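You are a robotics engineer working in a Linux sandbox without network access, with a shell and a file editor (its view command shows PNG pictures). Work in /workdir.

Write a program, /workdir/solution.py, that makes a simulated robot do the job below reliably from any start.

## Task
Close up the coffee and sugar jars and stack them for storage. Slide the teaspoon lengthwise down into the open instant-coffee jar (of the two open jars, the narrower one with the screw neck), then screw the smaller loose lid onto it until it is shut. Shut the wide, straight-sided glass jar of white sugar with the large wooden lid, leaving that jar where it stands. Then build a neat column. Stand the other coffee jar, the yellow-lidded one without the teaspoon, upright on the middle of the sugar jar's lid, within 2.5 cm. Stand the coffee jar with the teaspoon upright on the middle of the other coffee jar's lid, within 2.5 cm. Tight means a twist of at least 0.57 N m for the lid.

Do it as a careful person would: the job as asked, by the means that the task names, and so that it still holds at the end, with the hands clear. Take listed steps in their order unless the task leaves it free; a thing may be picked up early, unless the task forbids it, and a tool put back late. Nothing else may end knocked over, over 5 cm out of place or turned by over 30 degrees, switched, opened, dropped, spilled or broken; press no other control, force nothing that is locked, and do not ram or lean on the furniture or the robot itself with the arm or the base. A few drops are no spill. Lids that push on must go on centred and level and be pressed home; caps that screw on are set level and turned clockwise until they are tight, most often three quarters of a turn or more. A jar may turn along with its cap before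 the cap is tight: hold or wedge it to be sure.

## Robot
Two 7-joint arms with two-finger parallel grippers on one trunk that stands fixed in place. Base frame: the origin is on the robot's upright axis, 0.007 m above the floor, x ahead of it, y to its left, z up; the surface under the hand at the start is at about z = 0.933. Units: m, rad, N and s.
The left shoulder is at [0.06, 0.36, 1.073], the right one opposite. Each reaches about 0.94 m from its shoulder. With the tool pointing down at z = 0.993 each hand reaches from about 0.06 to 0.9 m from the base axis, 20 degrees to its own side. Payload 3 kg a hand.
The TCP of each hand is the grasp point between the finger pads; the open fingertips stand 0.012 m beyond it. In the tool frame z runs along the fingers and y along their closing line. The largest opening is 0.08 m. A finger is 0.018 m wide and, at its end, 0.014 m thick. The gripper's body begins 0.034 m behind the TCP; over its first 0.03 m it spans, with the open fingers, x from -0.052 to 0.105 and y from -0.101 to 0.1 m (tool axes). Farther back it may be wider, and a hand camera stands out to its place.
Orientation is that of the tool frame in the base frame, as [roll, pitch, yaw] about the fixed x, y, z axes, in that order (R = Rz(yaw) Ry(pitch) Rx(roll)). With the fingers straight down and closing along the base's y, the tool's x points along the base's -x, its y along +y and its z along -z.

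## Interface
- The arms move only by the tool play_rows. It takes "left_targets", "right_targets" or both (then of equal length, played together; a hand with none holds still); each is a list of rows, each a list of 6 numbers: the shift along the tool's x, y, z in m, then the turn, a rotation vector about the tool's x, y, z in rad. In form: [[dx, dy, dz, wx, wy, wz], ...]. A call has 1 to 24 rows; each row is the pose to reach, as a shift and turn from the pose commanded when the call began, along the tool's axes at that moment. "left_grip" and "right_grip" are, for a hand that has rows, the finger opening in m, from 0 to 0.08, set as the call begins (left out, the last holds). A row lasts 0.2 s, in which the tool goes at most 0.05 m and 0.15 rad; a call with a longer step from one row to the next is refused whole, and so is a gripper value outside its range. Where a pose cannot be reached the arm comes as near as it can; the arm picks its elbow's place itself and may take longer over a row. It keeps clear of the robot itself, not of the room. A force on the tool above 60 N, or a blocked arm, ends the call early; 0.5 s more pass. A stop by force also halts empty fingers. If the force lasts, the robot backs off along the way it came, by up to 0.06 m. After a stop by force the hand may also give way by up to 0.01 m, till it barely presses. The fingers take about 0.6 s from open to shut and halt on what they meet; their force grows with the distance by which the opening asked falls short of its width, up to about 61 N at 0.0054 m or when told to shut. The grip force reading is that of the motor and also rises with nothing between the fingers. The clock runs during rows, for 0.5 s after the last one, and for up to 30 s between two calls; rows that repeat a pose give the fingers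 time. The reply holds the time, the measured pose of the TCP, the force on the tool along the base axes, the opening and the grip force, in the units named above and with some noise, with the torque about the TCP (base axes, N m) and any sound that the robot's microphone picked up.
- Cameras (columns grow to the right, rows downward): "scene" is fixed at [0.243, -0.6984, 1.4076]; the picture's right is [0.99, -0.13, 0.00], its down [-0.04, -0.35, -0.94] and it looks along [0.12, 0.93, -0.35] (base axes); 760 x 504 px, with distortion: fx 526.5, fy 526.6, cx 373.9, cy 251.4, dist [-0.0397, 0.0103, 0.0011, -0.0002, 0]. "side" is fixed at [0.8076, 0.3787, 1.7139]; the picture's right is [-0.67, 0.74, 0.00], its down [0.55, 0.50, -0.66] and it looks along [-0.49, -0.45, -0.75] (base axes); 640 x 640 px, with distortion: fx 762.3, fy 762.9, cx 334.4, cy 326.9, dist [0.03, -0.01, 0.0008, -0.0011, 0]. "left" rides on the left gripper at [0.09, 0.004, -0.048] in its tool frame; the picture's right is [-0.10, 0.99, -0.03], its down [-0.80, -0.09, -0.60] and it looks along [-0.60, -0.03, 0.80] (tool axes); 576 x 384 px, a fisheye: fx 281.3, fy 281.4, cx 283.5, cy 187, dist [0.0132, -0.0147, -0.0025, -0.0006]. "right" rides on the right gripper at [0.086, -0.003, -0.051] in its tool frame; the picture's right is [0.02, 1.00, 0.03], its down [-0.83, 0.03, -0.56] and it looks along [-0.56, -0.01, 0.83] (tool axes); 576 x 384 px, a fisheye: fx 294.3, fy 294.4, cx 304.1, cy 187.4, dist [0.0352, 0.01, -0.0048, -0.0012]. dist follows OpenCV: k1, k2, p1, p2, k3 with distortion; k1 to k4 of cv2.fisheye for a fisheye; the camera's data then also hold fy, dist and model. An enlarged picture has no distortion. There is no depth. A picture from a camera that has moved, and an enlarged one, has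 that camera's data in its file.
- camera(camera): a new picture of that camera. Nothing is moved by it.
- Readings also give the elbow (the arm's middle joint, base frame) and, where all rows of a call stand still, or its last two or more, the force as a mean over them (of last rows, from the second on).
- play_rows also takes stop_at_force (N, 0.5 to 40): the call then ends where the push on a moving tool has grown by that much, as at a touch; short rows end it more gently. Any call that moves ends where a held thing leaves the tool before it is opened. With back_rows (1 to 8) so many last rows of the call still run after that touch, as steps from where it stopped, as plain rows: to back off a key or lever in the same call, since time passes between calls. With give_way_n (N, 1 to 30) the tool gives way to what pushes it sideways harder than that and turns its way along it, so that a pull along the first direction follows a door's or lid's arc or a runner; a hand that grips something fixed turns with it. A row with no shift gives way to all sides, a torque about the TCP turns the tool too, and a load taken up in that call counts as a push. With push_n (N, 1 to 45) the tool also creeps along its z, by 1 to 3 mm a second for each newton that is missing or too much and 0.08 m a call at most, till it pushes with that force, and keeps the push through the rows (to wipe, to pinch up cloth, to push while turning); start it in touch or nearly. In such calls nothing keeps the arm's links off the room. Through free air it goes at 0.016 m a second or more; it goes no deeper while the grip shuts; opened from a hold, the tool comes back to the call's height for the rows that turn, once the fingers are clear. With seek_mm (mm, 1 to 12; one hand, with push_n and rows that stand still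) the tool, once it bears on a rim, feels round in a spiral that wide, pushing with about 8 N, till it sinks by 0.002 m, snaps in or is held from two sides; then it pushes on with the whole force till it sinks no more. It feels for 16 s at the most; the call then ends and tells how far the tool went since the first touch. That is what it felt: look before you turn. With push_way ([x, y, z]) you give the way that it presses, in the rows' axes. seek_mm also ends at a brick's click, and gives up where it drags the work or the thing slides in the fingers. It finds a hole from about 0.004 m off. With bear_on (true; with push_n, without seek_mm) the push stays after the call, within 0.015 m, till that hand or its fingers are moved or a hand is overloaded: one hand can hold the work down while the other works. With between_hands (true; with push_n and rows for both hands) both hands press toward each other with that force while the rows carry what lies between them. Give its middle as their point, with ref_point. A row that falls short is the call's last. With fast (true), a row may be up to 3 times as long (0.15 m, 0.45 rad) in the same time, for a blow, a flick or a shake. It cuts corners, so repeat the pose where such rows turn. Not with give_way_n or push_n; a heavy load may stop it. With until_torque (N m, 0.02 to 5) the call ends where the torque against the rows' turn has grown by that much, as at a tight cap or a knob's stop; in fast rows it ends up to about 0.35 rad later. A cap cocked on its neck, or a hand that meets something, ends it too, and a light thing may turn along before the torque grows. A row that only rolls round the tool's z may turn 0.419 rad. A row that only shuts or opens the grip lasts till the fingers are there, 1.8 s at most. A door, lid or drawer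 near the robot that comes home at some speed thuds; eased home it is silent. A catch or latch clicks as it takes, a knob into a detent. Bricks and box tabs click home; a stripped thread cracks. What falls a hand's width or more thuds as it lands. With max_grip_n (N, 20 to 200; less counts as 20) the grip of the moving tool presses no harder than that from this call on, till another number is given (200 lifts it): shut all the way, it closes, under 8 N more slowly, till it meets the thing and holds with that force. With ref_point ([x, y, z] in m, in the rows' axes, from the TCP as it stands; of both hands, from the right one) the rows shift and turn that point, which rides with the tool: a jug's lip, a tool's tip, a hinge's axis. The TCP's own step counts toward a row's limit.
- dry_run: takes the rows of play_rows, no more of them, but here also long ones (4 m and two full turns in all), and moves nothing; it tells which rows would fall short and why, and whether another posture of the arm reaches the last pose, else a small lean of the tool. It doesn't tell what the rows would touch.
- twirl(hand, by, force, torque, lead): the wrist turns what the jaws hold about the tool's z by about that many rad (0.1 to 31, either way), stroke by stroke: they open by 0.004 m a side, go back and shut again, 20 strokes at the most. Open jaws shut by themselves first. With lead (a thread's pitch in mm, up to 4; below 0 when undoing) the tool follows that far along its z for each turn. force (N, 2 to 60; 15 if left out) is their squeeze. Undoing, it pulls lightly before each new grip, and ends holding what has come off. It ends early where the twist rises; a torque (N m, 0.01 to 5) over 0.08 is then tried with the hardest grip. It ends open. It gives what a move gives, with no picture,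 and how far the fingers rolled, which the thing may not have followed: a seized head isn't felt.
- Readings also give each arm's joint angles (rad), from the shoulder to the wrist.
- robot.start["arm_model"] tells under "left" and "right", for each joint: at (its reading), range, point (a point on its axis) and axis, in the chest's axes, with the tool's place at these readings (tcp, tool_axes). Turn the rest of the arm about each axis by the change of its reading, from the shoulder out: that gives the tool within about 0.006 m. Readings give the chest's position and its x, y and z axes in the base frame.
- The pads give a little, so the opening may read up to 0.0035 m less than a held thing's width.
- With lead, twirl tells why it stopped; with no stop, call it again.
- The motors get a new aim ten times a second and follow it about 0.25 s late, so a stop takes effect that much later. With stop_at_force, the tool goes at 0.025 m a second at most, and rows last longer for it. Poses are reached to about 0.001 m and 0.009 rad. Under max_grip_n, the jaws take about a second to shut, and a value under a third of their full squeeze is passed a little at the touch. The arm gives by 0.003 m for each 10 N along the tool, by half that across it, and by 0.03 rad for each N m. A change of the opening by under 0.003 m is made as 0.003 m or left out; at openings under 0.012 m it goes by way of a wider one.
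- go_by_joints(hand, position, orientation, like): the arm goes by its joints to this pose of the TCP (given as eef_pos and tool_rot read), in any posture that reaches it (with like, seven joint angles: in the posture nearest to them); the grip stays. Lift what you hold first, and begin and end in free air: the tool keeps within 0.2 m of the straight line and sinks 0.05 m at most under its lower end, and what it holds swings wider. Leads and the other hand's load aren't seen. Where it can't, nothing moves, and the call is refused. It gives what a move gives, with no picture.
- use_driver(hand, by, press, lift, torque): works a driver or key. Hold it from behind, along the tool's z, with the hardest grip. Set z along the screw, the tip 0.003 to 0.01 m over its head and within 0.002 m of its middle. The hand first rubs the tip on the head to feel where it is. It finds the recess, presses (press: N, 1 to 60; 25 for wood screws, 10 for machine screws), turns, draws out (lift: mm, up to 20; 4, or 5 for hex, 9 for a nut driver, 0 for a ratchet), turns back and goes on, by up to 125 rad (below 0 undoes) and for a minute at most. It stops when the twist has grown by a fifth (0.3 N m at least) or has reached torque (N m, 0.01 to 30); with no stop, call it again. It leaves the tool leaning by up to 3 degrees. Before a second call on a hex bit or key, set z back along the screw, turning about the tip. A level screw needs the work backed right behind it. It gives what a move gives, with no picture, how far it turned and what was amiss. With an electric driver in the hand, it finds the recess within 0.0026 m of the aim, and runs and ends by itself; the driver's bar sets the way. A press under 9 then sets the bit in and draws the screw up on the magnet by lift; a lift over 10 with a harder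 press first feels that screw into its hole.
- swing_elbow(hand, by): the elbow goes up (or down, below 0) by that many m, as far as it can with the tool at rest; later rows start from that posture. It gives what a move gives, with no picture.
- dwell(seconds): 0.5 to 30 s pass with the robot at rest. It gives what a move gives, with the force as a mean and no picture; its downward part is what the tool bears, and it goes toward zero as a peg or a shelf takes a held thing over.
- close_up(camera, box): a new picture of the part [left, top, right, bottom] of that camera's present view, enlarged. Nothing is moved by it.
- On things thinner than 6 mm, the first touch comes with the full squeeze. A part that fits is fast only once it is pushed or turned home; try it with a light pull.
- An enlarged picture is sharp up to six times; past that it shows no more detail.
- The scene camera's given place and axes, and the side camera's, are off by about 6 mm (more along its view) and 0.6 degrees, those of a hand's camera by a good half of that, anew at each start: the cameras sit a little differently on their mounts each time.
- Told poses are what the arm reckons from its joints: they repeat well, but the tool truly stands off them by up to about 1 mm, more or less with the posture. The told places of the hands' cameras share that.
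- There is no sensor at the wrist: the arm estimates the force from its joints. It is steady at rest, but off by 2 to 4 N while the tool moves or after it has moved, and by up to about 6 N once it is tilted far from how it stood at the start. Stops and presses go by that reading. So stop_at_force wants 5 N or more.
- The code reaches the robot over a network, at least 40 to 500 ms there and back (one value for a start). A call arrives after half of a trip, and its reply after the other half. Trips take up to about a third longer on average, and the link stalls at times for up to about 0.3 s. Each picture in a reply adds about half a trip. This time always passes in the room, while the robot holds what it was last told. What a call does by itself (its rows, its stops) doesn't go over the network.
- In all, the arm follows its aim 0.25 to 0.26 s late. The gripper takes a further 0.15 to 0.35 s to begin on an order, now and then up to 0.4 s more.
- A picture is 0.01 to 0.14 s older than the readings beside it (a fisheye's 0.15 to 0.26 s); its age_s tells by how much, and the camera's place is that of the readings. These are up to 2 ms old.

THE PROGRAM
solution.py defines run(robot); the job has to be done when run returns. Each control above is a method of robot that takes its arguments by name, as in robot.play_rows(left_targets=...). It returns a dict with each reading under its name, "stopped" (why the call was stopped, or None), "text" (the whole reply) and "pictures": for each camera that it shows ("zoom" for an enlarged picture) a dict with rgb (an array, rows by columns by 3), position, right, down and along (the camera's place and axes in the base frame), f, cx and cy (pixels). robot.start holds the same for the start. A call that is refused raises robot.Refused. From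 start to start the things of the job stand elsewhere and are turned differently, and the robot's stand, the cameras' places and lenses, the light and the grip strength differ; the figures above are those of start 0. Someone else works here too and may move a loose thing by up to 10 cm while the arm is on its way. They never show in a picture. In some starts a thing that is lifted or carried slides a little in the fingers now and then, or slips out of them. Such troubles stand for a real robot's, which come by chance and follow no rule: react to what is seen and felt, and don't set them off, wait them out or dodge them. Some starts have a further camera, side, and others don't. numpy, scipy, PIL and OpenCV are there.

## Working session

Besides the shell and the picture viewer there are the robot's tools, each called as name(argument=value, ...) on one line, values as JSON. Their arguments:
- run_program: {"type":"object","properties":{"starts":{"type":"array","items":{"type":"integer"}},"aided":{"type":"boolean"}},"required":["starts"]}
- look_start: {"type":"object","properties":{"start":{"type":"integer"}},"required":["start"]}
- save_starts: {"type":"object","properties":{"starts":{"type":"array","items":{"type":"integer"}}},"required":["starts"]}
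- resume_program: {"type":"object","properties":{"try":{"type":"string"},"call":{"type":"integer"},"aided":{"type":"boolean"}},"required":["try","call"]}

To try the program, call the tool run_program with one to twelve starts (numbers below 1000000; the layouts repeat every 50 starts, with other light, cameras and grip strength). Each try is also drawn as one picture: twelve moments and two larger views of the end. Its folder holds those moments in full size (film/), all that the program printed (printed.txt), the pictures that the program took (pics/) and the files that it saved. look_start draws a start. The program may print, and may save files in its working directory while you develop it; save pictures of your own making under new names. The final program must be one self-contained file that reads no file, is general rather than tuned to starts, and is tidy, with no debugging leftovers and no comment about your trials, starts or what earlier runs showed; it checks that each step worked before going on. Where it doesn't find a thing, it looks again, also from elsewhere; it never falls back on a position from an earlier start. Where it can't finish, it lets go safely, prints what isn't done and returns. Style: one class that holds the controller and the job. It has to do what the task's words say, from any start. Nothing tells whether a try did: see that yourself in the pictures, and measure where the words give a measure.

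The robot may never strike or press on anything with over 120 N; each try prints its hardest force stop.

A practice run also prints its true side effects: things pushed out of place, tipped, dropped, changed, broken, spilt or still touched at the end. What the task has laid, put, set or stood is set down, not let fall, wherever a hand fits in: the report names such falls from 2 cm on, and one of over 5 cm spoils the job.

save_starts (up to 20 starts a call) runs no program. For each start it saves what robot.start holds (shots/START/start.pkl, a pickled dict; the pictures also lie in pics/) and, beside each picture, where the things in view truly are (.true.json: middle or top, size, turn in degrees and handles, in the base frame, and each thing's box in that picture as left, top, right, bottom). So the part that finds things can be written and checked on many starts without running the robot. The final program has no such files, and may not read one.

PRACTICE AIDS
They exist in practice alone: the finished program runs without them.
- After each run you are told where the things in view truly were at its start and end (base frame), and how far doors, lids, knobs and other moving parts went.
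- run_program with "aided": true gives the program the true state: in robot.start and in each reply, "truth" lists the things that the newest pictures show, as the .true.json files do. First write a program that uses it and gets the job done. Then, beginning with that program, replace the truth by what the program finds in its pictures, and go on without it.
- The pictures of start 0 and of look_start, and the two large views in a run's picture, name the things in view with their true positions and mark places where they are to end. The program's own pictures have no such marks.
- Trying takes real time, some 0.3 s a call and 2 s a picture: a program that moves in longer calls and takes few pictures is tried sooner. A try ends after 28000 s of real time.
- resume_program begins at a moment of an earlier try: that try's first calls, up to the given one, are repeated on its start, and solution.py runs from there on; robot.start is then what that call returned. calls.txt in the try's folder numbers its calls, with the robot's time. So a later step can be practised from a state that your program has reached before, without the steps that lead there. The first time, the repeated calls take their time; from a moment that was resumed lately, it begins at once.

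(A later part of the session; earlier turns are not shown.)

```bash
cd /workdir && wc -l src/*.py && cat src/a_head.py src/b_arm.py
```

```text
  153 src/a_head.py
  105 src/b_arm.py
  222 src/c_vision.py
  318 src/d_motion.py
  193 src/e_look.py
  554 src/f_job.py
    4 src/g_run.py
 1549 total
"""Put the teaspoon into the open coffee jar, close both open jars and stack the three jars.

A tool pose is (x, y, z, heading, tilt). The closing line of the fingers is always level;
heading is the compass direction of the hand's camera side, and a positive tilt leans the
fingers that way (camera side up).
"""
import contextlib
import itertools
import re
from functools import partial

import cv2
import numpy as np
from scipy.spatial.transform import Rotation

HANDS = ("left", "right")
OTHER = {"left": "right", "right": "left"}
SIDE = {"left": 1.0, "right": -1.0}
OPEN = 0.08
TIP_AHEAD, TIP_HALF_WIDTH = 0.012, 0.009
TABLE_GUESS = 0.94
CLEAR = 0.23  # least height over the table at which an empty hand moves about
WRIST_BEHIND, WRIST_ASIDE, EASY_REACH = 0.207, 0.088, 0.69
SHOULDER_LIMIT = 1.25
HOPELESS = 100.0  # cost of a move that cannot be made

# Nominal (radius, height) of the round things: the open coffee jar, its loose cap, the full
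# coffee jar, the sugar jar and its wooden lid.
SIZES = {"jar": (0.04, 0.163), "cap": (0.0328, 0.026), "full": (0.04, 0.166),
         "sugar": (0.05, 0.164), "wood": (0.05, 0.025)}
NAMES = {"wood": "wooden lid", "cap": "screw cap", "full": "full coffee jar", "sugar": "sugar jar",
         "jar": "open coffee jar", "spoon": "teaspoon"}
# Where each estimated quantity begins in the covariance: camera mounts, table height, things.
SLOT = {"left": 0, "right": 6, "table": 12, **{name: 13 + 3 * i for i, name in enumerate(NAMES)}}
# The part of each that shows a clear outline: radius, lower and upper height.
OUTLINES = {"jar": (0.0295, 0.162, 0.162), "cap": (0.0327, 0.0, 0.025), "full": (0.0327, 0.14, 0.165),
            "sugar": (0.05, 0.163, 0.163), "wood": (0.05, 0.011, 0.0235)}
# The teaspoon from the handle's end to the bowl's tip: place along it, half width, height when lying.
SPOON = np.array([(-70, 1.5, 2), (-66, 4.7, 2), (-15, 3.2, 7), (20, 2.1, 9), (23.5, 3, 9), (27, 8, 9), (33, 12, 10),
                  (44, 14.3, 11), (54, 13, 12), (63, 9.3, 13), (70, 3, 14)]) / 1000
SPOON_LENGTH = 0.14
# The same for a shut coffee jar on its side, from its foot to the top of its cap.
FALLEN = np.array([(-70, 40, 43), (-45, 40, 43), (-15, 37, 43), (20, 40, 43), (50, 31, 42), (57, 32.7, 42),
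                   (83, 32.7, 42), (83, 26, 59), (83, 14, 69), (83, 1, 72)]) / 1000
PROFILES = {"spoon": SPOON, "fallen": FALLEN}
# Least scores of a thing's likeness in the survey, and of its outline.
LIKE_ENOUGH = {"wood": 0.1, "cap": 0.2, "full": 0.2, "sugar": 0.15, "jar": 0.025, "spoon": 0.15, "fallen": 0.15}
PLAIN_ENOUGH = {"wood": 0.35, "cap": 0.4, "full": 0.42, "sugar": 0.23, "jar": 0.33, "spoon": 0.24, "fallen": 0.2}
SHIFT_PRICES = {"wood": 4, "full": 6, "jar": 10, "fallen": HOPELESS}  # what moving a thing aside has to save
LOADS = {"spoon": 0.11, "jar": 0.12, "full": 0.12}  # extra height that a held thing needs
CAP_WIDTHS = (0.061, 0.072)  # what the fingers read on a cap; the bare neck is narrower
CAP_HOLD = 0.012  # depth of the TCP under a cap's top: held higher up, a cap can catch on a pad
WAIST = 0.067  # height of a coffee jar's narrowest part over its foot
LAST_STRETCH = 0.025  # the part of the way down that a held thing goes by feel
PITCH, STROKE = 0.004, 3.8
TIGHT, TIGHT_ENOUGH = 0.9, 0.72  # the twist aimed at, and the one that will do where the pads slip
LID_GAP, LID_SQUEEZE = 0.05, 0.008
FIRM_PUSH, MOST_PUSH = 25, 50

MAP_STEP = 0.003
SPECK = 0.07  # smaller marks on the table are stains or glare
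MAP = np.dstack(np.meshgrid(np.arange(0.1, 1.0, MAP_STEP), np.arange(-0.6, 0.6, MAP_STEP), indexing="ij"))
TABLE_MIDDLE = (np.abs(MAP - [0.62, 0.05]) < [0.2, 0.4]).all(-1)
AROUND = MAP_STEP * (np.arange(-32, 33)[:, None] + 1j * np.arange(-32, 33))  # offsets on the map, as x + iy
# Where the survey looks down from: x, y and the heading that is preferred there.
VIEWPOINTS = ((0.38, 0.22, np.pi), (0.52, 0.26, np.pi / 2), (0.62, 0.08, np.pi / 2),
              (0.62, -0.1, -np.pi / 2), (0.52, -0.3, -np.pi / 2), (0.38, -0.18, np.pi))

HEADINGS, FINE_HEADINGS = (np.radians(np.arange(0, 360, step)) for step in (30, 12))
SPOTS = np.array(list(itertools.product(np.arange(0.24, 0.7, 0.02), np.arange(-0.4, 0.42, 0.02))))
MEETING_PLACES = np.array([(0.45, 0.0), (0.42, 0.12), (0.42, -0.12), (0.54, 0.04)])
LID_TILTS = np.radians([(-18, -18), (-28, -28), (-10, -28), (-28, -10), (45, 45), (45, -28), (-28, 45)])
# Grips on the spoon: turn of the camera side from the bowl, tilt and price.
SPOON_GRIPS = ((0, 0, 0), (0, -0.26, 0.1), (0, -0.5, 0.6), (0, 0.26, 0.8),
               (np.pi, 0.3, 1.0), (np.pi, 0.52, 0.5), (np.pi, 0.76, 1.0))
# Grips on a fallen jar's cap: turn of the camera side from the cap's top, and tilt.
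RAISING_GRIPS = np.radians([(0, -15), (0, -28), (180, 45), (180, 58)])

# The hand and wrist as balls (x, y, z, radius) in the tool frame.
HAND_BALLS = np.array(
    [(0, y, -0.056, 0.025) for y in np.linspace(-0.081, 0.081, 7)]
    + [(0, y, -0.083, 0.031) for y in np.linspace(-0.074, 0.074, 5)]
    + [(-0.040, 0, -0.063, 0.023), (0.092, 0, -0.065, 0.022), (0.050, 0, -0.085, 0.014),
       (0, 0.07, -0.118, 0.030), (0, -0.07, -0.118, 0.030), (0, 0, -0.13, 0.048),
       (0, 0, -0.17, 0.048), (0, 0, -0.21, 0.052), (0, 0, -0.25, 0.046)])
MAST = (0.0, 0.0, 0.09, 2.0)
FINGERS, WRIST, LINKS = 4, 21, 25  # where fingers, hand and wrist end among an arm's balls


class Trouble(Exception):
    """A step did not work out."""


class Blocked(Trouble):
    """The arms have no clear way to do a move."""


def wrap(angle):
    return (angle + np.pi) % (2 * np.pi) - np.pi


def compass(angle):
    return np.stack([np.cos(angle), np.sin(angle)], -1)


def axes_of(pose):
    """Tool axes (as matrix columns) of one pose or many."""
    pose = np.asarray(pose, float)
    c, s = np.cos(pose[..., 3]), np.sin(pose[..., 3])
    ct, st = np.cos(pose[..., 4]), np.sin(pose[..., 4])
    return np.stack([np.stack([ct * c, ct * s, st], -1), np.stack([s, -c, 0 * c], -1),
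                     np.stack([st * c, st * s, -ct], -1)], -1)


def roll_pitch_yaw(axes):
    """Fixed-axis angles of a frame, sound also where its x axis is upright."""
    yaw = np.arctan2(axes[1, 0], axes[0, 0])
    rest = Rotation.from_euler("z", -yaw).as_matrix() @ axes
    return [float(np.arctan2(-rest[1, 2], rest[1, 1])), float(np.arctan2(-rest[2, 0], rest[0, 0])), float(yaw)]


def pose_at(point, heading, tilt, in_tool=(0, 0, 0)):
    """The pose that brings the tool-frame point in_tool to the given point."""
    pose = np.array([*point, heading, tilt], float)
    pose[:3] -= axes_of(pose) @ np.asarray(in_tool, float)
    return pose


def at_height(pose, z):
    return np.array([pose[0], pose[1], z, pose[3], pose[4]])


def raised(pose, dz):
    return at_height(pose, pose[2] + dz)


def stage(paths, key):
    return {hand: path[key] for hand, path in paths.items()}


def alike(pose, other):
    change = np.subtract(pose, other)
    return np.linalg.norm(change[:3]) < 0.04 and np.linalg.norm(wrap(change[3:])) < 0.6


def sideways(pose):
    return abs(pose[4]) > 1.5


def backed(pose, distance):
    """The pose drawn back along its own fingers."""
    return pose_at(pose[:3], pose[3], pose[4], (0, 0, distance))


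# ---------------------------------------------------------------- arm model

def arm_from(model, chest):
    """An arm's model as arrays in the base frame."""
    axes = np.array(model["axis"], float)
    axes /= np.linalg.norm(axes, axis=1, keepdims=True)
    return {"at": np.array(model["at"]), "range": np.array(model["range"]), "axes": axes,
            "skew": np.array([np.cross(np.eye(3), axis) for axis in axes]),
            "points": np.array(model["point"]) + chest, "tcp": np.array(model["tcp"]) + chest,
            "tool": Rotation.from_matrix(np.array(model["tool_axes"]).T).as_matrix()}


def forward(arm, q):
    """TCP, tool axes, joint points and joint axes for each row of joint angles."""
    turn, shift = np.broadcast_to(np.eye(3), (len(q), 3, 3)), np.zeros((len(q), 3))
    points, axes = [], []
    for angle, point, axis, skew in zip((q - arm["at"]).T, arm["points"], arm["axes"], arm["skew"]):
        points.append(turn @ point + shift)
        axes.append(turn @ axis)
        angle = angle[:, None, None]
        turn = turn @ (np.eye(3) + np.sin(angle) * skew + (1 - np.cos(angle)) * (skew @ skew))
        shift = points[-1] - turn @ point
    return turn @ arm["tcp"] + shift, turn @ arm["tool"], np.stack(points, 1), np.stack(axes, 1)


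def inverse(arm, q, poses, rounds, relax=0.0):
    """Least-change joint angles for the poses, and the error that is left."""
    want = axes_of(poses)
    low, high = arm["range"].T
    for left in range(rounds, -1, -1):
        tcp, tool, points, axes = forward(arm, q)
        error = np.hstack([poses[:, :3] - tcp, 0.5 * np.cross(tool, want, axis=1).sum(2)])
        if not left:
            return q, np.linalg.norm(error * [1, 1, 1, 0.2, 0.2, 0.2], axis=1)
        jac_t = np.concatenate([np.cross(axes, tcp[:, None] - points), axes], 2)
        jac = jac_t.transpose(0, 2, 1)
        ease = -relax * ((2 * q - low - high) / (high - low))[..., None] ** 7
        step = (ease + jac_t @ np.linalg.solve(jac @ jac_t + 1e-4 * np.eye(6),
                                               error[..., None] - jac @ ease))[..., 0]
        step /= np.maximum(1, np.abs(step).max(1, keepdims=True) / 0.4)
        q = np.clip(q + step, low, high)


def first_posture(arm, poses, swivel):
    """Elbow-up joint angles for the poses, with the elbow swung sideways by about swivel."""
    hand = np.sign(arm["axes"][0, 2])
    wrist = poses[:, :3] - 0.2 * axes_of(poses)[:, :, 2] - arm["points"][0]
    bearing = np.arctan2(wrist[:, 1], wrist[:, 0])
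    q = np.tile([0, -0.1, 0, 1.7, 0, 1.6, 0], (len(poses), 1))
    q[:, 0], q[:, 2] = hand * bearing - swivel, swivel
    middle = arm["range"][6].mean()
    q[:, 6] = middle + wrap(hand * (bearing + np.pi - poses[:, 3]) - middle)
    q, _ = inverse(arm, np.clip(q, *arm["range"].T), poses, 14, relax=0.5)
    return inverse(arm, q, poses, 2)


def on_the_way(start, end, lift, share):
    """The posture at that share of the way from start to end, the shoulder lifting in between."""
    return start + share * (end - start) - lift * np.minimum(1, 2 - np.abs(4 * share - 2)) * np.eye(7)[1]


def arm_balls(arm, q, gap):
    """Centres and radii of balls that cover fingers (the first four), hand and arm."""
    tcp, tool, points, axes = forward(arm, q)
    fingers = [(0, s * (gap / 2 + out), z, r) for s in (1, -1)
               for out, z, r in ((0.006, 0.002, 0.011), (0.014, -0.022, 0.014))]
    local = np.vstack([fingers, HAND_BALLS])
    shoulder, upper, elbow, wrist = points[:, 0], points[:, 2], points[:, 3], points[:, 4]
    fore = axes[:, 4] * np.sign(np.sum(axes[:, 4] * (wrist - elbow), 1, keepdims=True))
    links = [(shoulder + f * (upper - shoulder), 0.075) for f in (0.5, 0.8)]
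    links += [(elbow, 0.10), (wrist, 0.06)]
    links += [(wrist - d * fore, 0.065) for d in (0.2, 0.27, 0.33)]
    links += [(wrist - d * fore + s * axes[:, 5], 0.055) for d in (0, 0.1) for s in (-0.06, 0.06)]
    centres = tcp[:, None] + local[:, :3] @ tool.transpose(0, 2, 1)
    return (np.concatenate([centres, np.stack([c for c, _ in links], 1)], 1),
            np.r_[local[:, 3], [r for _, r in links]])


def strain(arm, q):
    """How awkward postures are: near a joint's end, stretched, or with the shoulder's bulge toward the table."""
    spare = np.minimum(q - arm["range"][:, 0], np.r_[SHOULDER_LIMIT, arm["range"][1:, 1]] - q).min(1)
    return (np.maximum(0, 1 - spare / 0.35) ** 2 * 6 + HOPELESS * ((spare < 0.02) | (q[:, 3] < 0.62))
            + np.maximum(0, (0.95 - q[:, 3]) / 0.35) ** 2 * 3)


def post_clearance(centres, radii, posts):
    """Least distance of each set of balls from upright cylinders (x, y, radius, top)."""
    least = np.full(len(centres), 1.0)
    for x, y, radius, top in posts:
        out = np.maximum(np.hypot(centres[..., 0] - x, centres[..., 1] - y) - radius, 0)
        least = np.minimum(least, (np.hypot(out, np.maximum(centres[..., 2] - top, 0)) - radii).min(1))
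    return least


def ball_clearance(centres, radii, others, other_radii):
    """Least distance between each set of balls and another set."""
    apart = np.linalg.norm(centres[:, :, None] - others[:, None], axis=-1)
    return (apart - radii[:, None] - other_radii).min((1, 2))


def crowding(clearance, comfortable=0.04):
    """The cost of passing something at that distance."""
    return 10 * np.maximum(0, 1 - clearance / comfortable) ** 2 + HOPELESS * (clearance < 0.004)
```

```bash
cd /workdir && cat src/c_vision.py
```

```text
# ---------------------------------------------------------------- pictures

def view_from(picture, shift=np.zeros(3), turn=np.zeros(3)):
    """A picture with its camera's corrected pose and its tones: brightness, redness, yellowness."""
    red, green, blue = np.moveaxis(np.log(picture["rgb"].astype(np.float32) + 8), -1, 0)
    axes = np.array([picture["right"], picture["down"], picture["along"]]).T
    return dict(picture, eye=picture["position"] + shift, axes=Rotation.from_rotvec(turn).as_matrix() @ axes,
                tones=np.dstack([(red + green) / 2, red - green, green - blue]))


def project(view, points):
    """The pixels at which a view shows the points."""
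    x, y, z = np.moveaxis((points - view["eye"]) @ view["axes"], -1, 0)
    scale = 1 / np.maximum(z, 1e-3)
    if view.get("model") == "fisheye":
        out = np.hypot(x, y) + 1e-9
        angle = np.minimum(np.arctan2(out, z), 1.4)
        scale = angle * np.polyval([*view["dist"][::-1], 1], angle ** 2) / out
    return np.stack([view["f"] * x * scale + view["cx"], view.get("fy", view["f"]) * y * scale + view["cy"]], -1)


def sample(view, image, points, outside=0.0):
    """What an image of that view shows at a two-dimensional array of points."""
    return cv2.remap(image, project(view, points).astype(np.float32), None, cv2.INTER_LINEAR,
                     borderValue=(outside,) * 4)


def plan_view(view, image, height, outside=0.0):
    """The image laid out on the map, for things at that height."""
    return sample(view, image, np.dstack([MAP, np.full(MAP.shape[:2], height)]), outside)


def blur(image, sigma):
    return cv2.GaussianBlur(image, (0, 0), sigma)


def ramp(values, zero, one):
    return np.clip((values - zero) / (one - zero), 0, 1).astype(np.float32)


def cues_of(view, table):
    """For each kind of surface, how much each pixel looks like it."""
    tones, sharp = blur(view["tones"], 1.0), blur(view["tones"][..., 0], 0.6)
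    rough = cv2.medianBlur(blur(np.abs(sharp - blur(sharp, 1.5)), 1.0), 5)
    middle = plan_view(view, np.dstack([tones, rough]), table, np.nan)[TABLE_MIDDLE]
    usual = np.median(middle[middle[:, 3] <= np.nanmedian(middle[:, 3])], axis=0)
    bright, red, yellow, rough = np.moveaxis(np.dstack([tones, rough]) - usual, -1, 0)
    darker = cv2.morphologyEx(sharp, cv2.MORPH_BLACKHAT, np.ones((5, 5)))
    return {"table": (ramp(np.abs(red), 0.09, 0.05) * ramp(np.abs(yellow), 0.35, 0.2) * ramp(bright, -0.7, -0.45)
                      * ramp(rough, 0.014, 0.006)),
            "smooth": ramp(rough, 0.022, 0.008),
            "yellow": ramp(yellow + red, 0.4, 0.7) * ramp(red, -0.15, -0.07) * ramp(bright, -0.5, -0.2),
            "wood": ramp(red + 0.35 * yellow, -0.08, 0.12) * ramp(yellow, 1.3, 0.9) * ramp(bright, -0.7, -0.45),
            "grains": (ramp(rough, 0.002, 0.008) * ramp(yellow + red, 0.22, 0.06) * ramp(bright, -0.8, -0.5)
                       * ramp(blur(ramp(darker, 0.08, 0.3), 3), 0.3, 0.12)),
            "lines": blur(ramp(darker, 0.04, 0.2), 0.8)}


def coverage(view, height):
    """How well a view shows each place of the map: steeply, and above the fingers in the picture."""
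    free = np.zeros(view["rgb"].shape[:2], np.float32)
    free[:int(0.68 * len(free))] = 1
    drop = view["eye"][2] - height
    return plan_view(view, free, height) * drop ** 2 / (drop ** 2 + ((MAP - view["eye"][:2]) ** 2).sum(-1))


def vote(views, maps, height):
    """The mean of the views' maps by their coverage, marked down where few of them show a place."""
    weights = np.array([coverage(view, height) for view in views])
    return (weights * maps).sum(0) / (weights.sum(0) + 1)


def hidden(eye, height, posts):
    """The places of the map, at that height, that upright cylinders hide from an eye."""
    shadow = np.zeros(MAP.shape[:2], np.uint8)
    for x, y, radius, top in posts:
        for scale in np.linspace(1, (eye[2] - height) / max(eye[2] - top, 0.1), 12):
            row, column = (eye[:2] + scale * ([x, y] - eye[:2]) - MAP[0, 0]) / MAP_STEP
            cv2.circle(shadow, (round(column), round(row)), round(scale * (radius + 0.005) / MAP_STEP), 1, -1)
    return shadow > 0


def cue_map(views, cues, cue, height, posts):
    """A cue as all views together show it. What the posts hide from all of them passes for bare table."""
    unseen = np.array([hidden(view["eye"], height, posts) for view in views])
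    weights = np.where(unseen, 0.02, 1) * [coverage(view, height) for view in views]
    maps = np.where(unseen, cue != "yellow", [plan_view(view, its[cue], height) for view, its in zip(views, cues)])
    return np.float32((weights * maps).sum(0) / (weights.sum(0) + 0.001))


def patch_mean(layer, patch, factor=1):
    """At each place of the map, the mean of a layer over a patch of its surroundings."""
    return cv2.filter2D(layer, -1, factor * patch / patch.sum(), borderType=cv2.BORDER_CONSTANT)


def on_map(layer, points):
    cells = np.clip((points[..., :2] - MAP[0, 0]) / MAP_STEP, 0, np.array(layer.shape) - 1).astype(int)
    return layer[cells[..., 0], cells[..., 1]]


def distance_map(places):
    return np.linalg.norm(MAP[:, :, None] - np.reshape(places, (-1, 3))[:, :2], axis=-1).min(2, initial=1.0)


def ring(inner, outer):
    return (np.abs(AROUND) >= inner) & (np.abs(AROUND) <= outer)


def roundness(view, height, inner, outer):
    """How far the edges between two radii run in circles around each place of the map."""
    along_x, along_y = np.gradient(plan_view(view, blur(view["tones"][..., 0], 1.0), height))
    doubled = (along_x + 1j * along_y) ** 2 / (along_x ** 2 + along_y ** 2 + 0.015 ** 2)
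    return np.maximum(0, patch_mean(doubled.real, ring(inner, outer), np.cos(2 * np.angle(AROUND)))
                      + patch_mean(doubled.imag, ring(inner, outer), np.sin(2 * np.angle(AROUND))))


def likeness(view, cues, look, foot):
    """A map of how well a round thing with that look, standing at that height, fits a view."""
    def share(cue, height, inner, outer):
        return np.abs(patch_mean(plan_view(view, cues[cue], foot + height), ring(inner, outer)))

    if look == "cap":
        return share("yellow", 0.015, 0, 0.028) * share("table", 0.015, 0.045, 0.06)
    if look == "full":
        return (share("yellow", 0.155, 0, 0.03) ** 2 * (1 - share("yellow", 0.155, 0.045, 0.06)) ** 2
                * (1 - share("table", 0.03, 0, 0.04)) ** 2)
    if look == "wood":
        return (share("wood", 0.02, 0, 0.045) * share("smooth", 0.02, 0, 0.04) ** 2 * share("table", 0.02, 0.06, 0.075)
                * roundness(view, foot + 0.015, 0.046, 0.056))
    if look == "sugar":
        return share("grains", 0.113, 0, 0.04) * roundness(view, foot + 0.113, 0.041, 0.055) ** 0.5
    return (share("lines", 0.16, 0.025, 0.033) * roundness(view, foot + 0.16, 0.025, 0.034) ** 0.5
            * (1 - share("table", 0.03, 0, 0.035)))


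def spoon_likeness(bare, smooth, along, across):
    """A map of how well the teaspoon, laid one way, fits what glints on the table."""
    inside = abs(across) < np.interp(along, *SPOON.T[:2], left=-1, right=-1) + 0.001
    stem, bowl = (1 - patch_mean(smooth, inside & part) for part in (along < 0.015, abs(across) > 0.007))
    left, right = (patch_mean(bare, (abs(along + 0.022) < 0.028) & (abs(across - aside) < 0.005))
                   for aside in (0.018, -0.018))
    ahead, behind = (patch_mean(smooth, (abs(along - end) < 0.005) & (abs(across) < 0.01)) for end in (0.085, -0.085))
    return stem * bowl * left * right * (0.2 + 0.8 * ahead) * (0.4 + 0.6 * behind)


def fallen_likeness(bare, yellow, along, across):
    """The same for a coffee jar on its side."""
    neck, cap, beyond = (patch_mean(yellow, (abs(along - middle) < half) & (abs(across) < 0.027))
                         for middle, half in ((0.04, 0.008), (0.07, 0.01), (0.093, 0.003)))
    body = 1 - patch_mean(bare, (abs(along + 0.02) < 0.055) & (abs(across) < 0.036))
    return cap ** 2 * body ** 2 * (1 - neck) * (1 - beyond)


def lying_likeness(views, cues, look, table, posts):
    """Maps of how well a lying thing fits the views, and of the way it then points."""
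    fit, cue, height = (spoon_likeness, "smooth", 0.005) if look == "spoon" else (fallen_likeness, "yellow", 0.05)
    layers = [ramp(cue_map(views, cues, kind, table + height, posts), 0.15, 0.7) for kind in ("table", cue)]
    yaws = np.radians(np.arange(0, 360, 8))
    maps = [fit(*layers, turned.real, turned.imag) for turned in AROUND * np.exp(-1j * yaws)[:, None, None]]
    return np.max(maps, axis=0), yaws[np.argmax(maps, axis=0)]


def table_maps(bare, known):
    """Maps of the distance to the table's edge or any mark on it, and of that to strange things
    and unseen places. The known things are left aside."""
    _, labels, sizes, _ = cv2.connectedComponentsWithStats(np.uint8(blur(bare, 2) > 0.6))
    border = cv2.convexHull(cv2.findNonZero(np.uint8(labels == 1 + sizes[1:, -1].argmax())))
    top = cv2.fillConvexPoly(np.zeros_like(bare), border, 1)
    covered = (blur(bare, 1) < 0.3) & (distance_map(known) > 0.075)
    strange = np.uint8(covered * np.maximum.accumulate(cv2.erode(top, np.uint8(ring(0, 0.025))), axis=0))
    _, labels, sizes, _ = cv2.connectedComponentsWithStats(cv2.dilate(strange, np.uint8(ring(0, 0.012))))
    strange &= sizes[labels, 2:4].max(-1) * MAP_STEP > SPECK + 0.024
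    return [MAP_STEP * cv2.distanceTransform(np.uint8(free), cv2.DIST_L2, 5) for free in (top * ~covered, 1 - strange)]


def round_outlines(look, foot, eye, changes):
    """The outline of a round thing's top part as seen from eye, for rows of changes in x, y and radius."""
    radius, low, high = OUTLINES[look]
    ways, aside = compass(np.linspace(0, 2 * np.pi, 120, endpoint=False)), eye[:2] - foot[:2]
    facing = np.clip(0.5 + (ways @ aside - radius) / (0.25 * np.linalg.norm(aside) + 1e-9), 0, 1)
    flat = changes[:, None, :2] + (radius + changes[:, None, 2:]) * ways
    return foot + np.dstack([flat, np.tile(high + facing * (low - high), (len(changes), 1))])


def lying_outlines(look, middle, yaw, changes):
    """The outline of a lying thing, for rows of changes in x, y and the swing of its ends."""
    corners = PROFILES[look]
    run = np.r_[0, np.linalg.norm(np.diff(corners[:, :2], axis=0), axis=1).cumsum()]
    along, half, height = (np.interp(np.linspace(0, run[-1], 60), run, column) for column in corners.T)
    flat = (np.r_[along + 1j * half, (along - 1j * half)[::-1]] * np.exp(1j * (yaw + changes[:, 2:] / along[-1]))
            + changes[:, :1] + 1j * changes[:, 1:2])
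    return middle + np.dstack([flat.real, flat.imag, np.tile(np.r_[height, height[::-1]], (len(changes), 1))])


def edge_scores(view, outlines, width):
    """How plainly each point of the outlines follows an edge of that width in pixels, from about 0 to 1."""
    tones = blur(view["tones"], 0.7 * width) * np.float32([1, 3, 1])
    pixels = project(view, outlines)
    along = np.roll(pixels, 1, axis=1) - np.roll(pixels, -1, axis=1)
    along *= width / (np.linalg.norm(along, axis=2, keepdims=True) + 1e-9)

    def change(way):
        ends = [cv2.remap(tones, (pixels + sign * way).astype(np.float32), None, cv2.INTER_LINEAR,
                          borderValue=(np.nan,) * 4) for sign in (1, -1)]
        return np.linalg.norm(ends[0] - ends[1], axis=2)

    across, lengthwise = change(along[..., ::-1] * [1, -1]), change(along)
    return np.nan_to_num((across - lengthwise) / (across + lengthwise + 0.1))


def fit_outline(view, outlines, reach):
    """The change, within reach, that lays an outline on the edges in a view, and its points' scores."""
    best = np.zeros(3)
    pixel = np.linalg.norm(outlines(best[None]).mean((0, 1)) - view["eye"]) / view["f"]
    for step, counts in ((0.002, np.round(np.array(reach) / 0.002)), (0.0007, (3, 3, 2)), (0.0002, (3, 3, 2))):
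        trials = best + step * np.array(list(itertools.product(*(np.arange(-n, n + 1) for n in counts))))
        scores = edge_scores(view, outlines(trials), max(1.2, max(step, 0.0004) / pixel))
        winner = scores.mean(1).argmax()
        best = trials[winner]
    return best, scores[winner]
```

```bash
cd /workdir && cat src/d_motion.py
```

```text
class Job:
    """The controller and the job."""

    def __init__(self, robot):
        self.robot = robot
        self.now = dict(robot.start)
        chest = np.array(self.now["chest position"])
        self.arms = {hand: arm_from(self.now["arm_model"][hand], chest) for hand in HANDS}
        self.fixed_cameras = np.array([picture["position"] for name, picture
                                       in self.now["pictures"].items() if name not in HANDS])
        self.aim = {hand: np.array([0, 0, 0, np.pi, 0]) for hand in HANDS}
        self.aim_axes = {}
        for hand in HANDS:
            self.take_measured_aim(hand)
        self.lenses = {hand: self.lens_of(hand) for hand in HANDS}
        self.mount = {hand: np.zeros(6) for hand in HANDS}  # corrections of the hand cameras: shift and turn
        self.table = TABLE_GUESS
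        self.things = {}  # the middle of each thing's foot
        self.doubt = np.diag(np.r_[np.repeat([0.003, 0.007] * 2, 3), 0.02, np.zeros(3 * len(NAMES))] ** 2)
        self.looks = {name: name for name in NAMES}  # what each thing looks like by now
        self.not_at = []  # things and the places where they were sought in vain
        self.room = self.to_clutter = np.ones(MAP.shape[:2], np.float32)
        self.yaws = dict.fromkeys(NAMES, 0.0)
        self.held = {}
        self.rests = {}  # the postures in which the arms were parked
        self.parked = set()
        self.last_begun = {}
        self.shunned = []  # hands and the poses from which they have failed
        self.spoon_offered = False
        self.lid_caught = False

    # ------------------------------------------------------------ readings and moves

    def call(self, control, **arguments):
        """Use a control, keep its readings and listen for the wooden lid's catch."""
        reply = getattr(self.robot, control)(**arguments)
        self.now.update(reply)
        for sound in re.findall(r"\b(snap|pop)\b", "".join(re.findall("heard:.*", reply["text"]))):
            self.lid_caught = sound == "snap"
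        return reply

    def reading(self, hand, name):
        return np.array(self.now[f"{hand}_{name}"], float)

    def tool_axes(self, hand):
        return Rotation.from_euler("xyz", self.reading(hand, "tool_rot")).as_matrix()

    def measured(self, hand):
        axes, heading = self.tool_axes(hand), self.aim[hand][3]
        heading += wrap(np.arctan2(axes[0, 1], -axes[1, 1]) - heading)
        return np.r_[self.reading(hand, "eef_pos"), heading, np.arctan2(axes[2, 0], -axes[2, 2])]

    def take_measured_aim(self, hand):
        self.aim[hand], self.aim_axes[hand] = self.measured(hand), self.tool_axes(hand)

    def take_aim(self, hand, pose):
        self.aim[hand], self.aim_axes[hand] = np.array(pose, float), axes_of(pose)

    def move(self, goals, speed=0.15, gap=None, **options):
        """Move one hand or both on straight lines. Returns why the move was stopped, if it was."""
        lines = {hand: (self.aim[hand], np.asarray(goal) - self.aim[hand]) for hand, goal in goals.items()}
        askew = {hand: Rotation.from_matrix(axes_of(self.aim[hand]).T @ self.aim_axes[hand]).as_rotvec()
                 for hand in goals}
        length = max(max(np.linalg.norm(change[:3]), 0.28 * (np.linalg.norm(change[3:]) + np.linalg.norm(askew[hand])))
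                     for hand, (_, change) in lines.items())
        count = int(length / (0.2 * speed)) + 1
        steps = np.r_[0.3, 0.7, np.ones(count - 2), 0.7, 0.3] if count > 2 else np.ones(count)
        self.parked -= set(goals)
        for shares in np.array_split(np.cumsum(steps) / steps.sum(), -(-len(steps) // 21)):
            arguments = dict(options)
            for hand, (origin, change) in lines.items():
                poses, axes = origin + shares[:, None] * change, self.aim_axes[hand]
                rest = Rotation.from_rotvec((1 - shares[:, None] / shares[-1]) * askew.pop(hand, np.zeros(3)))
                turns = (Rotation.from_matrix(axes.T @ axes_of(poses)) * rest).as_rotvec()
                arguments[f"{hand}_targets"] = np.c_[(poses[:, :3] - self.aim[hand][:3]) @ axes, turns].tolist()
                if gap is not None:
                    arguments[f"{hand}_grip"] = float(gap)
            reply = self.call("play_rows", **arguments)
            stopped = reply["stopped"] or ("out of reach" if "out of reach" in reply["text"] else None)
            for hand, (origin, change) in lines.items():
                if not stopped:
                    self.take_aim(hand, origin + shares[-1] * change)
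                elif "row's line" in stopped:
                    way = change * [1, 1, 1, 0.01, 0.01]
                    share = (self.measured(hand) - origin) @ way / max(change @ way, 1e-12)
                    self.take_aim(hand, origin + share * change)
                else:
                    self.take_measured_aim(hand)
            if stopped:
                return stopped
        return None

    def go(self, goals, speed=0.15, gap=None, **options):
        """A move that is expected to arrive."""
        stopped = self.move(goals, speed, gap, **options)
        if stopped:
            raise Trouble(f"a move ended early ({stopped})")

    def creep(self, goals):
        """A slow move through what should be free air."""
        self.go(goals, 0.025, stop_at_force=9)

    def feel(self, hand):
        """The force and the torque on a hand at rest, as six numbers."""
        self.call("dwell", seconds=0.6)
        return np.r_[self.reading(hand, "contact_force"), self.reading(hand, "torque")]

    def grip(self, hand, gap, force=200):
        """Set the finger opening and return the one that results."""
        self.call("play_rows", max_grip_n=force,
                  **{f"{hand}_targets": [[0.0] * 6], f"{hand}_grip": float(min(gap, OPEN))})
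        return float(self.reading(hand, "finger_gap"))

    def fly(self, hand, pose, posture):
        """Go to a pose in the given posture, by hops short enough to stay on the checked way."""
        self.parked.discard(hand)
        for longest in (1.5, 0.7, 0.3):
            start = self.reading(hand, "joint angles")
            _, (lift,) = self.flights(hand, posture[None], self.reading(OTHER[hand], "joint angles"))
            hops = int(np.abs((posture - start) * [1.5, 1.5, 1, 1, 1, 1, 0.5]).max() / longest) + 1
            way = on_the_way(start, posture, lift, np.linspace(0, 1, max(hops, 4 * (lift > 0)) + 1)[1:, None])
            points, axes = (np.array(part) for part in forward(self.arms[hand], way)[:2])
            points[-1], axes[-1] = pose[:3], axes_of(pose)
            try:
                for q, point, tool in zip(way, points, axes):
                    stopped = self.call("go_by_joints", hand=hand, position=point.tolist(), like=q.tolist(),
                                        orientation=roll_pitch_yaw(tool))["stopped"]
                    self.take_measured_aim(hand)
                    if stopped:
                        raise Trouble(f"the {hand} arm was stopped ({stopped})")
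            except self.robot.Refused:
                continue
            self.take_aim(hand, pose)
            return
        self.shunned.append((hand, pose))
        raise Blocked(f"the {hand} arm found no way to its pose")

    # ------------------------------------------------------------ planning

    def posts(self, skip=()):
        """The known things as upright cylinders (x, y, radius, top)."""
        posts = []
        for name in SIZES.keys() & self.things.keys() - {*skip, *self.held.values()}:
            (radius, height), place = SIZES[name], self.things[name]
            if self.looks[name] == "fallen":
                posts += [(*(place[:2] + along * compass(self.yaws[name])), radius, place[2] + 2 * radius)
                          for along in (-0.05, 0, 0.05)]
            else:
                posts.append((*place[:2], radius, place[2] + height))
        return posts

    def posture_cost(self, hand, q, gap, skip, beside, load=0.0, comfortable=0.04):
        """The cost of postures. The hand itself may come near the things in skip.

        beside is the other arm's posture, or None; load is how far a held thing stands out.
        """
        arm = self.arms[hand]
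        centres, radii = arm_balls(arm, q, gap)
        x, y, z = arm["points"][0]
        body = [(x, y, 0.09, z + 0.09), (x, -y, 0.13, z + 0.07), MAST]
        clearances = [
            post_clearance(centres[:, :FINGERS] - [0, 0, load], radii[:FINGERS], self.posts(skip)),
            post_clearance(centres[:, FINGERS:WRIST], radii[FINGERS:WRIST], self.posts(skip)),
            post_clearance(centres[:, WRIST:], radii[WRIST:], self.posts()),
            post_clearance(centres[:, :LINKS], radii[:LINKS], body),
            (centres[:, LINKS:, 2] - radii[LINKS:]).min(1) - self.table,
            ball_clearance(centres, radii, self.fixed_cameras[None], 0.07)]
        if beside is not None:
            others, _ = arm_balls(self.arms[OTHER[hand]], beside[None], gap)
            clearances.append(ball_clearance(centres, radii, others[:, FINGERS:], radii[FINGERS:]))
        low_over_clutter = (ramp(on_map(self.to_clutter, centres) - radii, 0.025, 0.005)
                            * ramp(centres[..., 2] - radii - self.table, 0.12, 0))
        return strain(arm, q) + crowding(np.min(clearances, axis=0), comfortable) + 9 * low_over_clutter.max(1)

    def flights(self, hand, postures, beside):
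        """The cost of going to each posture, and how far the shoulder had best lift on the way."""
        now, load = self.reading(hand, "joint angles"), LOADS.get(self.held.get(hand), 0.0)
        best, lifts = np.full(len(postures), np.inf), np.zeros(len(postures))
        for lift in (0.0, 0.25, 0.5):
            dear = np.flatnonzero(best > 6 * lift)
            cost = 2 * lift + 0.5 * np.max([
                self.posture_cost(hand, on_the_way(now, postures[dear], lift, share), OPEN, (), beside, load, 0.07)
                for share in np.linspace(0.1, 1, 10)], axis=0)
            lifts[dear[cost < best[dear]]] = lift
            best[dear] = np.minimum(best[dear], cost)
        return best, lifts

    def rate(self, hand, paths, gap, skip, beside, from_here):
        """The cost of each path of key poses, and the postures at those poses."""
        arm, count = self.arms[hand], len(paths)
        now = self.reading(hand, "joint angles")
        if from_here:
            q, cost = np.tile(now, (count, 1)), np.zeros(count)
        else:
            paths, swivels = np.tile(paths, (3, 1, 1)), np.repeat([0, -0.7, 0.7], count)
            q, miss = first_posture(arm, paths[:, 0], swivels)
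            cost = HOPELESS * (miss > 0.002)
        postures = [q]
        for start, end in zip(paths.transpose(1, 0, 2), paths.transpose(1, 0, 2)[1:]):
            steps = int(np.abs((end - start) / [0.03, 0.03, 0.04, 0.25, 0.2]).max()) + 1
            q = q.copy()
            for share in np.linspace(0, 1, steps + 1)[1:]:
                live = cost < HOPELESS
                q[live], miss = inverse(arm, q[live], (start + share * (end - start))[live], 2)
                cost[live] = np.maximum(cost[live], self.posture_cost(hand, q[live], gap, skip, beside)
                                        + HOPELESS * (miss > 0.002))
            postures.append(q)
        if not from_here:
            live = cost < HOPELESS
            cost[live] += self.flights(hand, postures[0][live], beside)[0]
            cost += 0.25 * np.linalg.norm((postures[0] - now) * [1, 1, 1, 1, 1, 1, 0.4], axis=1)
        cost = cost.reshape(-1, count)
        return cost.min(0), np.stack(postures, 1)[cost.argmin(0) * count + np.arange(count)]

    def aloft(self, hand, pose):
        """A pose over the given one that is clear of the jars and within easy reach."""
        lowest = self.table + CLEAR + LOADS.get(self.held.get(hand), 0.0)
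        high = at_height(pose, max(pose[2], lowest + 0.07))
        fingers = axes_of(pose)[:, 2]
        for _ in range(25):
            wrist = high[:3] - WRIST_BEHIND * fingers - self.arms[hand]["points"][0]
            along = wrist @ fingers
            stretch = np.hypot(along, np.linalg.norm(wrist - along * fingers) - WRIST_ASIDE)
            if stretch < EASY_REACH or high[2] < pose[2] + 0.01:
                break
            high[:3] -= 0.01 * (np.array([0, 0, 1]) if high[2] > lowest else wrist * [1, 1, 0] / np.hypot(*wrist[:2]))
        return high

    def weigh(self, options, gap=OPEN, skip=(), from_here=()):
        """The costs of options, each a pair of {hand: key poses} and a price of its own.

        Also returns the postures to begin them in. The hands in from_here stand at their first
        pose already; the others come from aloft and go back there.
        """
        costs = np.array([price for _, price in options], float)
        for hand, pose in self.shunned:
            costs += [3 * (hand in paths and alike(paths[hand][0], pose)) for paths, _ in options]
        postures = [{} for _ in options]
        alone = len(options[0][0]) == 1
        for hand, other in OTHER.items():
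            users = [i for i, (paths, _) in enumerate(options) if hand in paths and costs[i] < HOPELESS / 2]
            if users:
                paths = [options[i][0][hand] for i in users]
                if not from_here:
                    paths = [[self.aloft(hand, path[0]), *path, self.aloft(hand, path[-1])] for path in paths]
                beside = self.reading(other, "joint angles") if other in self.held else self.rests.get(other)
                cost, q = self.rate(hand, np.array(paths, float), gap, skip, beside if alone else None,
                                    hand in from_here)
                costs[users] += cost
                for i, posture in zip(users, q):
                    postures[i][hand] = posture
        for i in np.flatnonzero((costs < HOPELESS / 2) & (not alone)):
            (left, radii), (right, _) = (arm_balls(self.arms[hand], postures[i][hand], gap) for hand in HANDS)
            costs[i] += crowding(ball_clearance(left[:, FINGERS:], radii[FINGERS:],
                                                right[:, FINGERS:], radii[FINGERS:]).min(), 0.03)
        return costs, postures

    def plan(self, options, purpose, gap=OPEN, skip=(), from_here=()):
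        """The paths of the cheapest option, and the postures to begin them in."""
        costs, postures = self.weigh(options, gap, skip, from_here)
        best = int(costs.argmin())
        self.note(purpose, costs)
        if costs[best] >= HOPELESS / 2:
            raise Blocked(f"no clear way to {purpose}")
        return ({hand: np.array(path, float) for hand, path in options[best][0].items()},
                {hand: q[0] for hand, q in postures[best].items()})

    def begin(self, options, purpose, gap=None, skip=(), spare_tries=2):
        """Plan a move, clear an idle arm away and go to the first poses. Returns the paths."""
        self.rise()
        paths, postures = self.plan(options, purpose, gap or OPEN, skip)
        order = sorted(paths, key=lambda hand: (hand not in self.held, -SIDE[hand] * paths[hand][0, 1]))
        paths = {hand: paths[hand] for hand in order}
        self.park(OTHER[order[0]])
        self.last_begun = stage(paths, 0)
        for hand, path in paths.items():
            try:
                self.fly(hand, self.aloft(hand, path[0]), postures[hand])
            except Blocked:
                if not spare_tries:
                    raise
                self.shunned.append((hand, path[0]))
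                return self.begin(options, purpose, gap, skip, spare_tries - 1)
            if gap and hand not in self.held:
                self.grip(hand, gap)
        if any(self.aim[hand][2] > path[0][2] for hand, path in paths.items()):
            self.go(stage(paths, 0), 0.09)
        return paths

    def rise(self):
        """Bring hands that are down among the things aloft, and away from the column."""
        goals = {hand: self.aloft(hand, self.aim[hand]) for hand in HANDS}
        goals = {hand: goal for hand, goal in goals.items() if goal[2] > self.aim[hand][2] + 0.03}
        if goals:
            self.go(goals)
        for hand, (x, y, _, top) in itertools.product(HANDS, self.posts()):
            here = self.aim[hand]
            if top > self.table + CLEAR and np.linalg.norm(here[:2] - [x, y]) < 0.17:
                ends = [np.r_[[x, y] + 0.22 * compass(way), here[2:]] for way in HEADINGS]
                options = [({hand: [here, end]}, 10 * np.linalg.norm(end[:2] - [0.25, SIDE[hand] * 0.5]))
                           for end in ends]
                self.go(stage(self.plan(options, "leave the column", from_here=(hand,))[0], 1), 0.12)

    def park(self, hand):
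        """Take an empty hand out to its own side, well away from where the column grows."""
        if hand in self.parked or hand in self.held:
            return
        options = []
        for rank, (x, y) in enumerate(((0.36, 0.50), (0.30, 0.62), (0.42, 0.66), (0.22, 0.72))):
            pose = np.array([x, SIDE[hand] * y, self.table + 0.45, np.pi + SIDE[hand] * 0.5, 0])
            near = sum(max(0, 0.36 - np.linalg.norm(pose[:2] - place[:2])) for place in self.things.values())
            options.append(({hand: [pose]}, 0.3 * rank + 30 * near))
        paths, postures = self.plan(options, "park an arm")
        self.fly(hand, paths[hand][0], postures[hand])
        self.rests[hand] = postures[hand]
        self.parked.add(hand)
```

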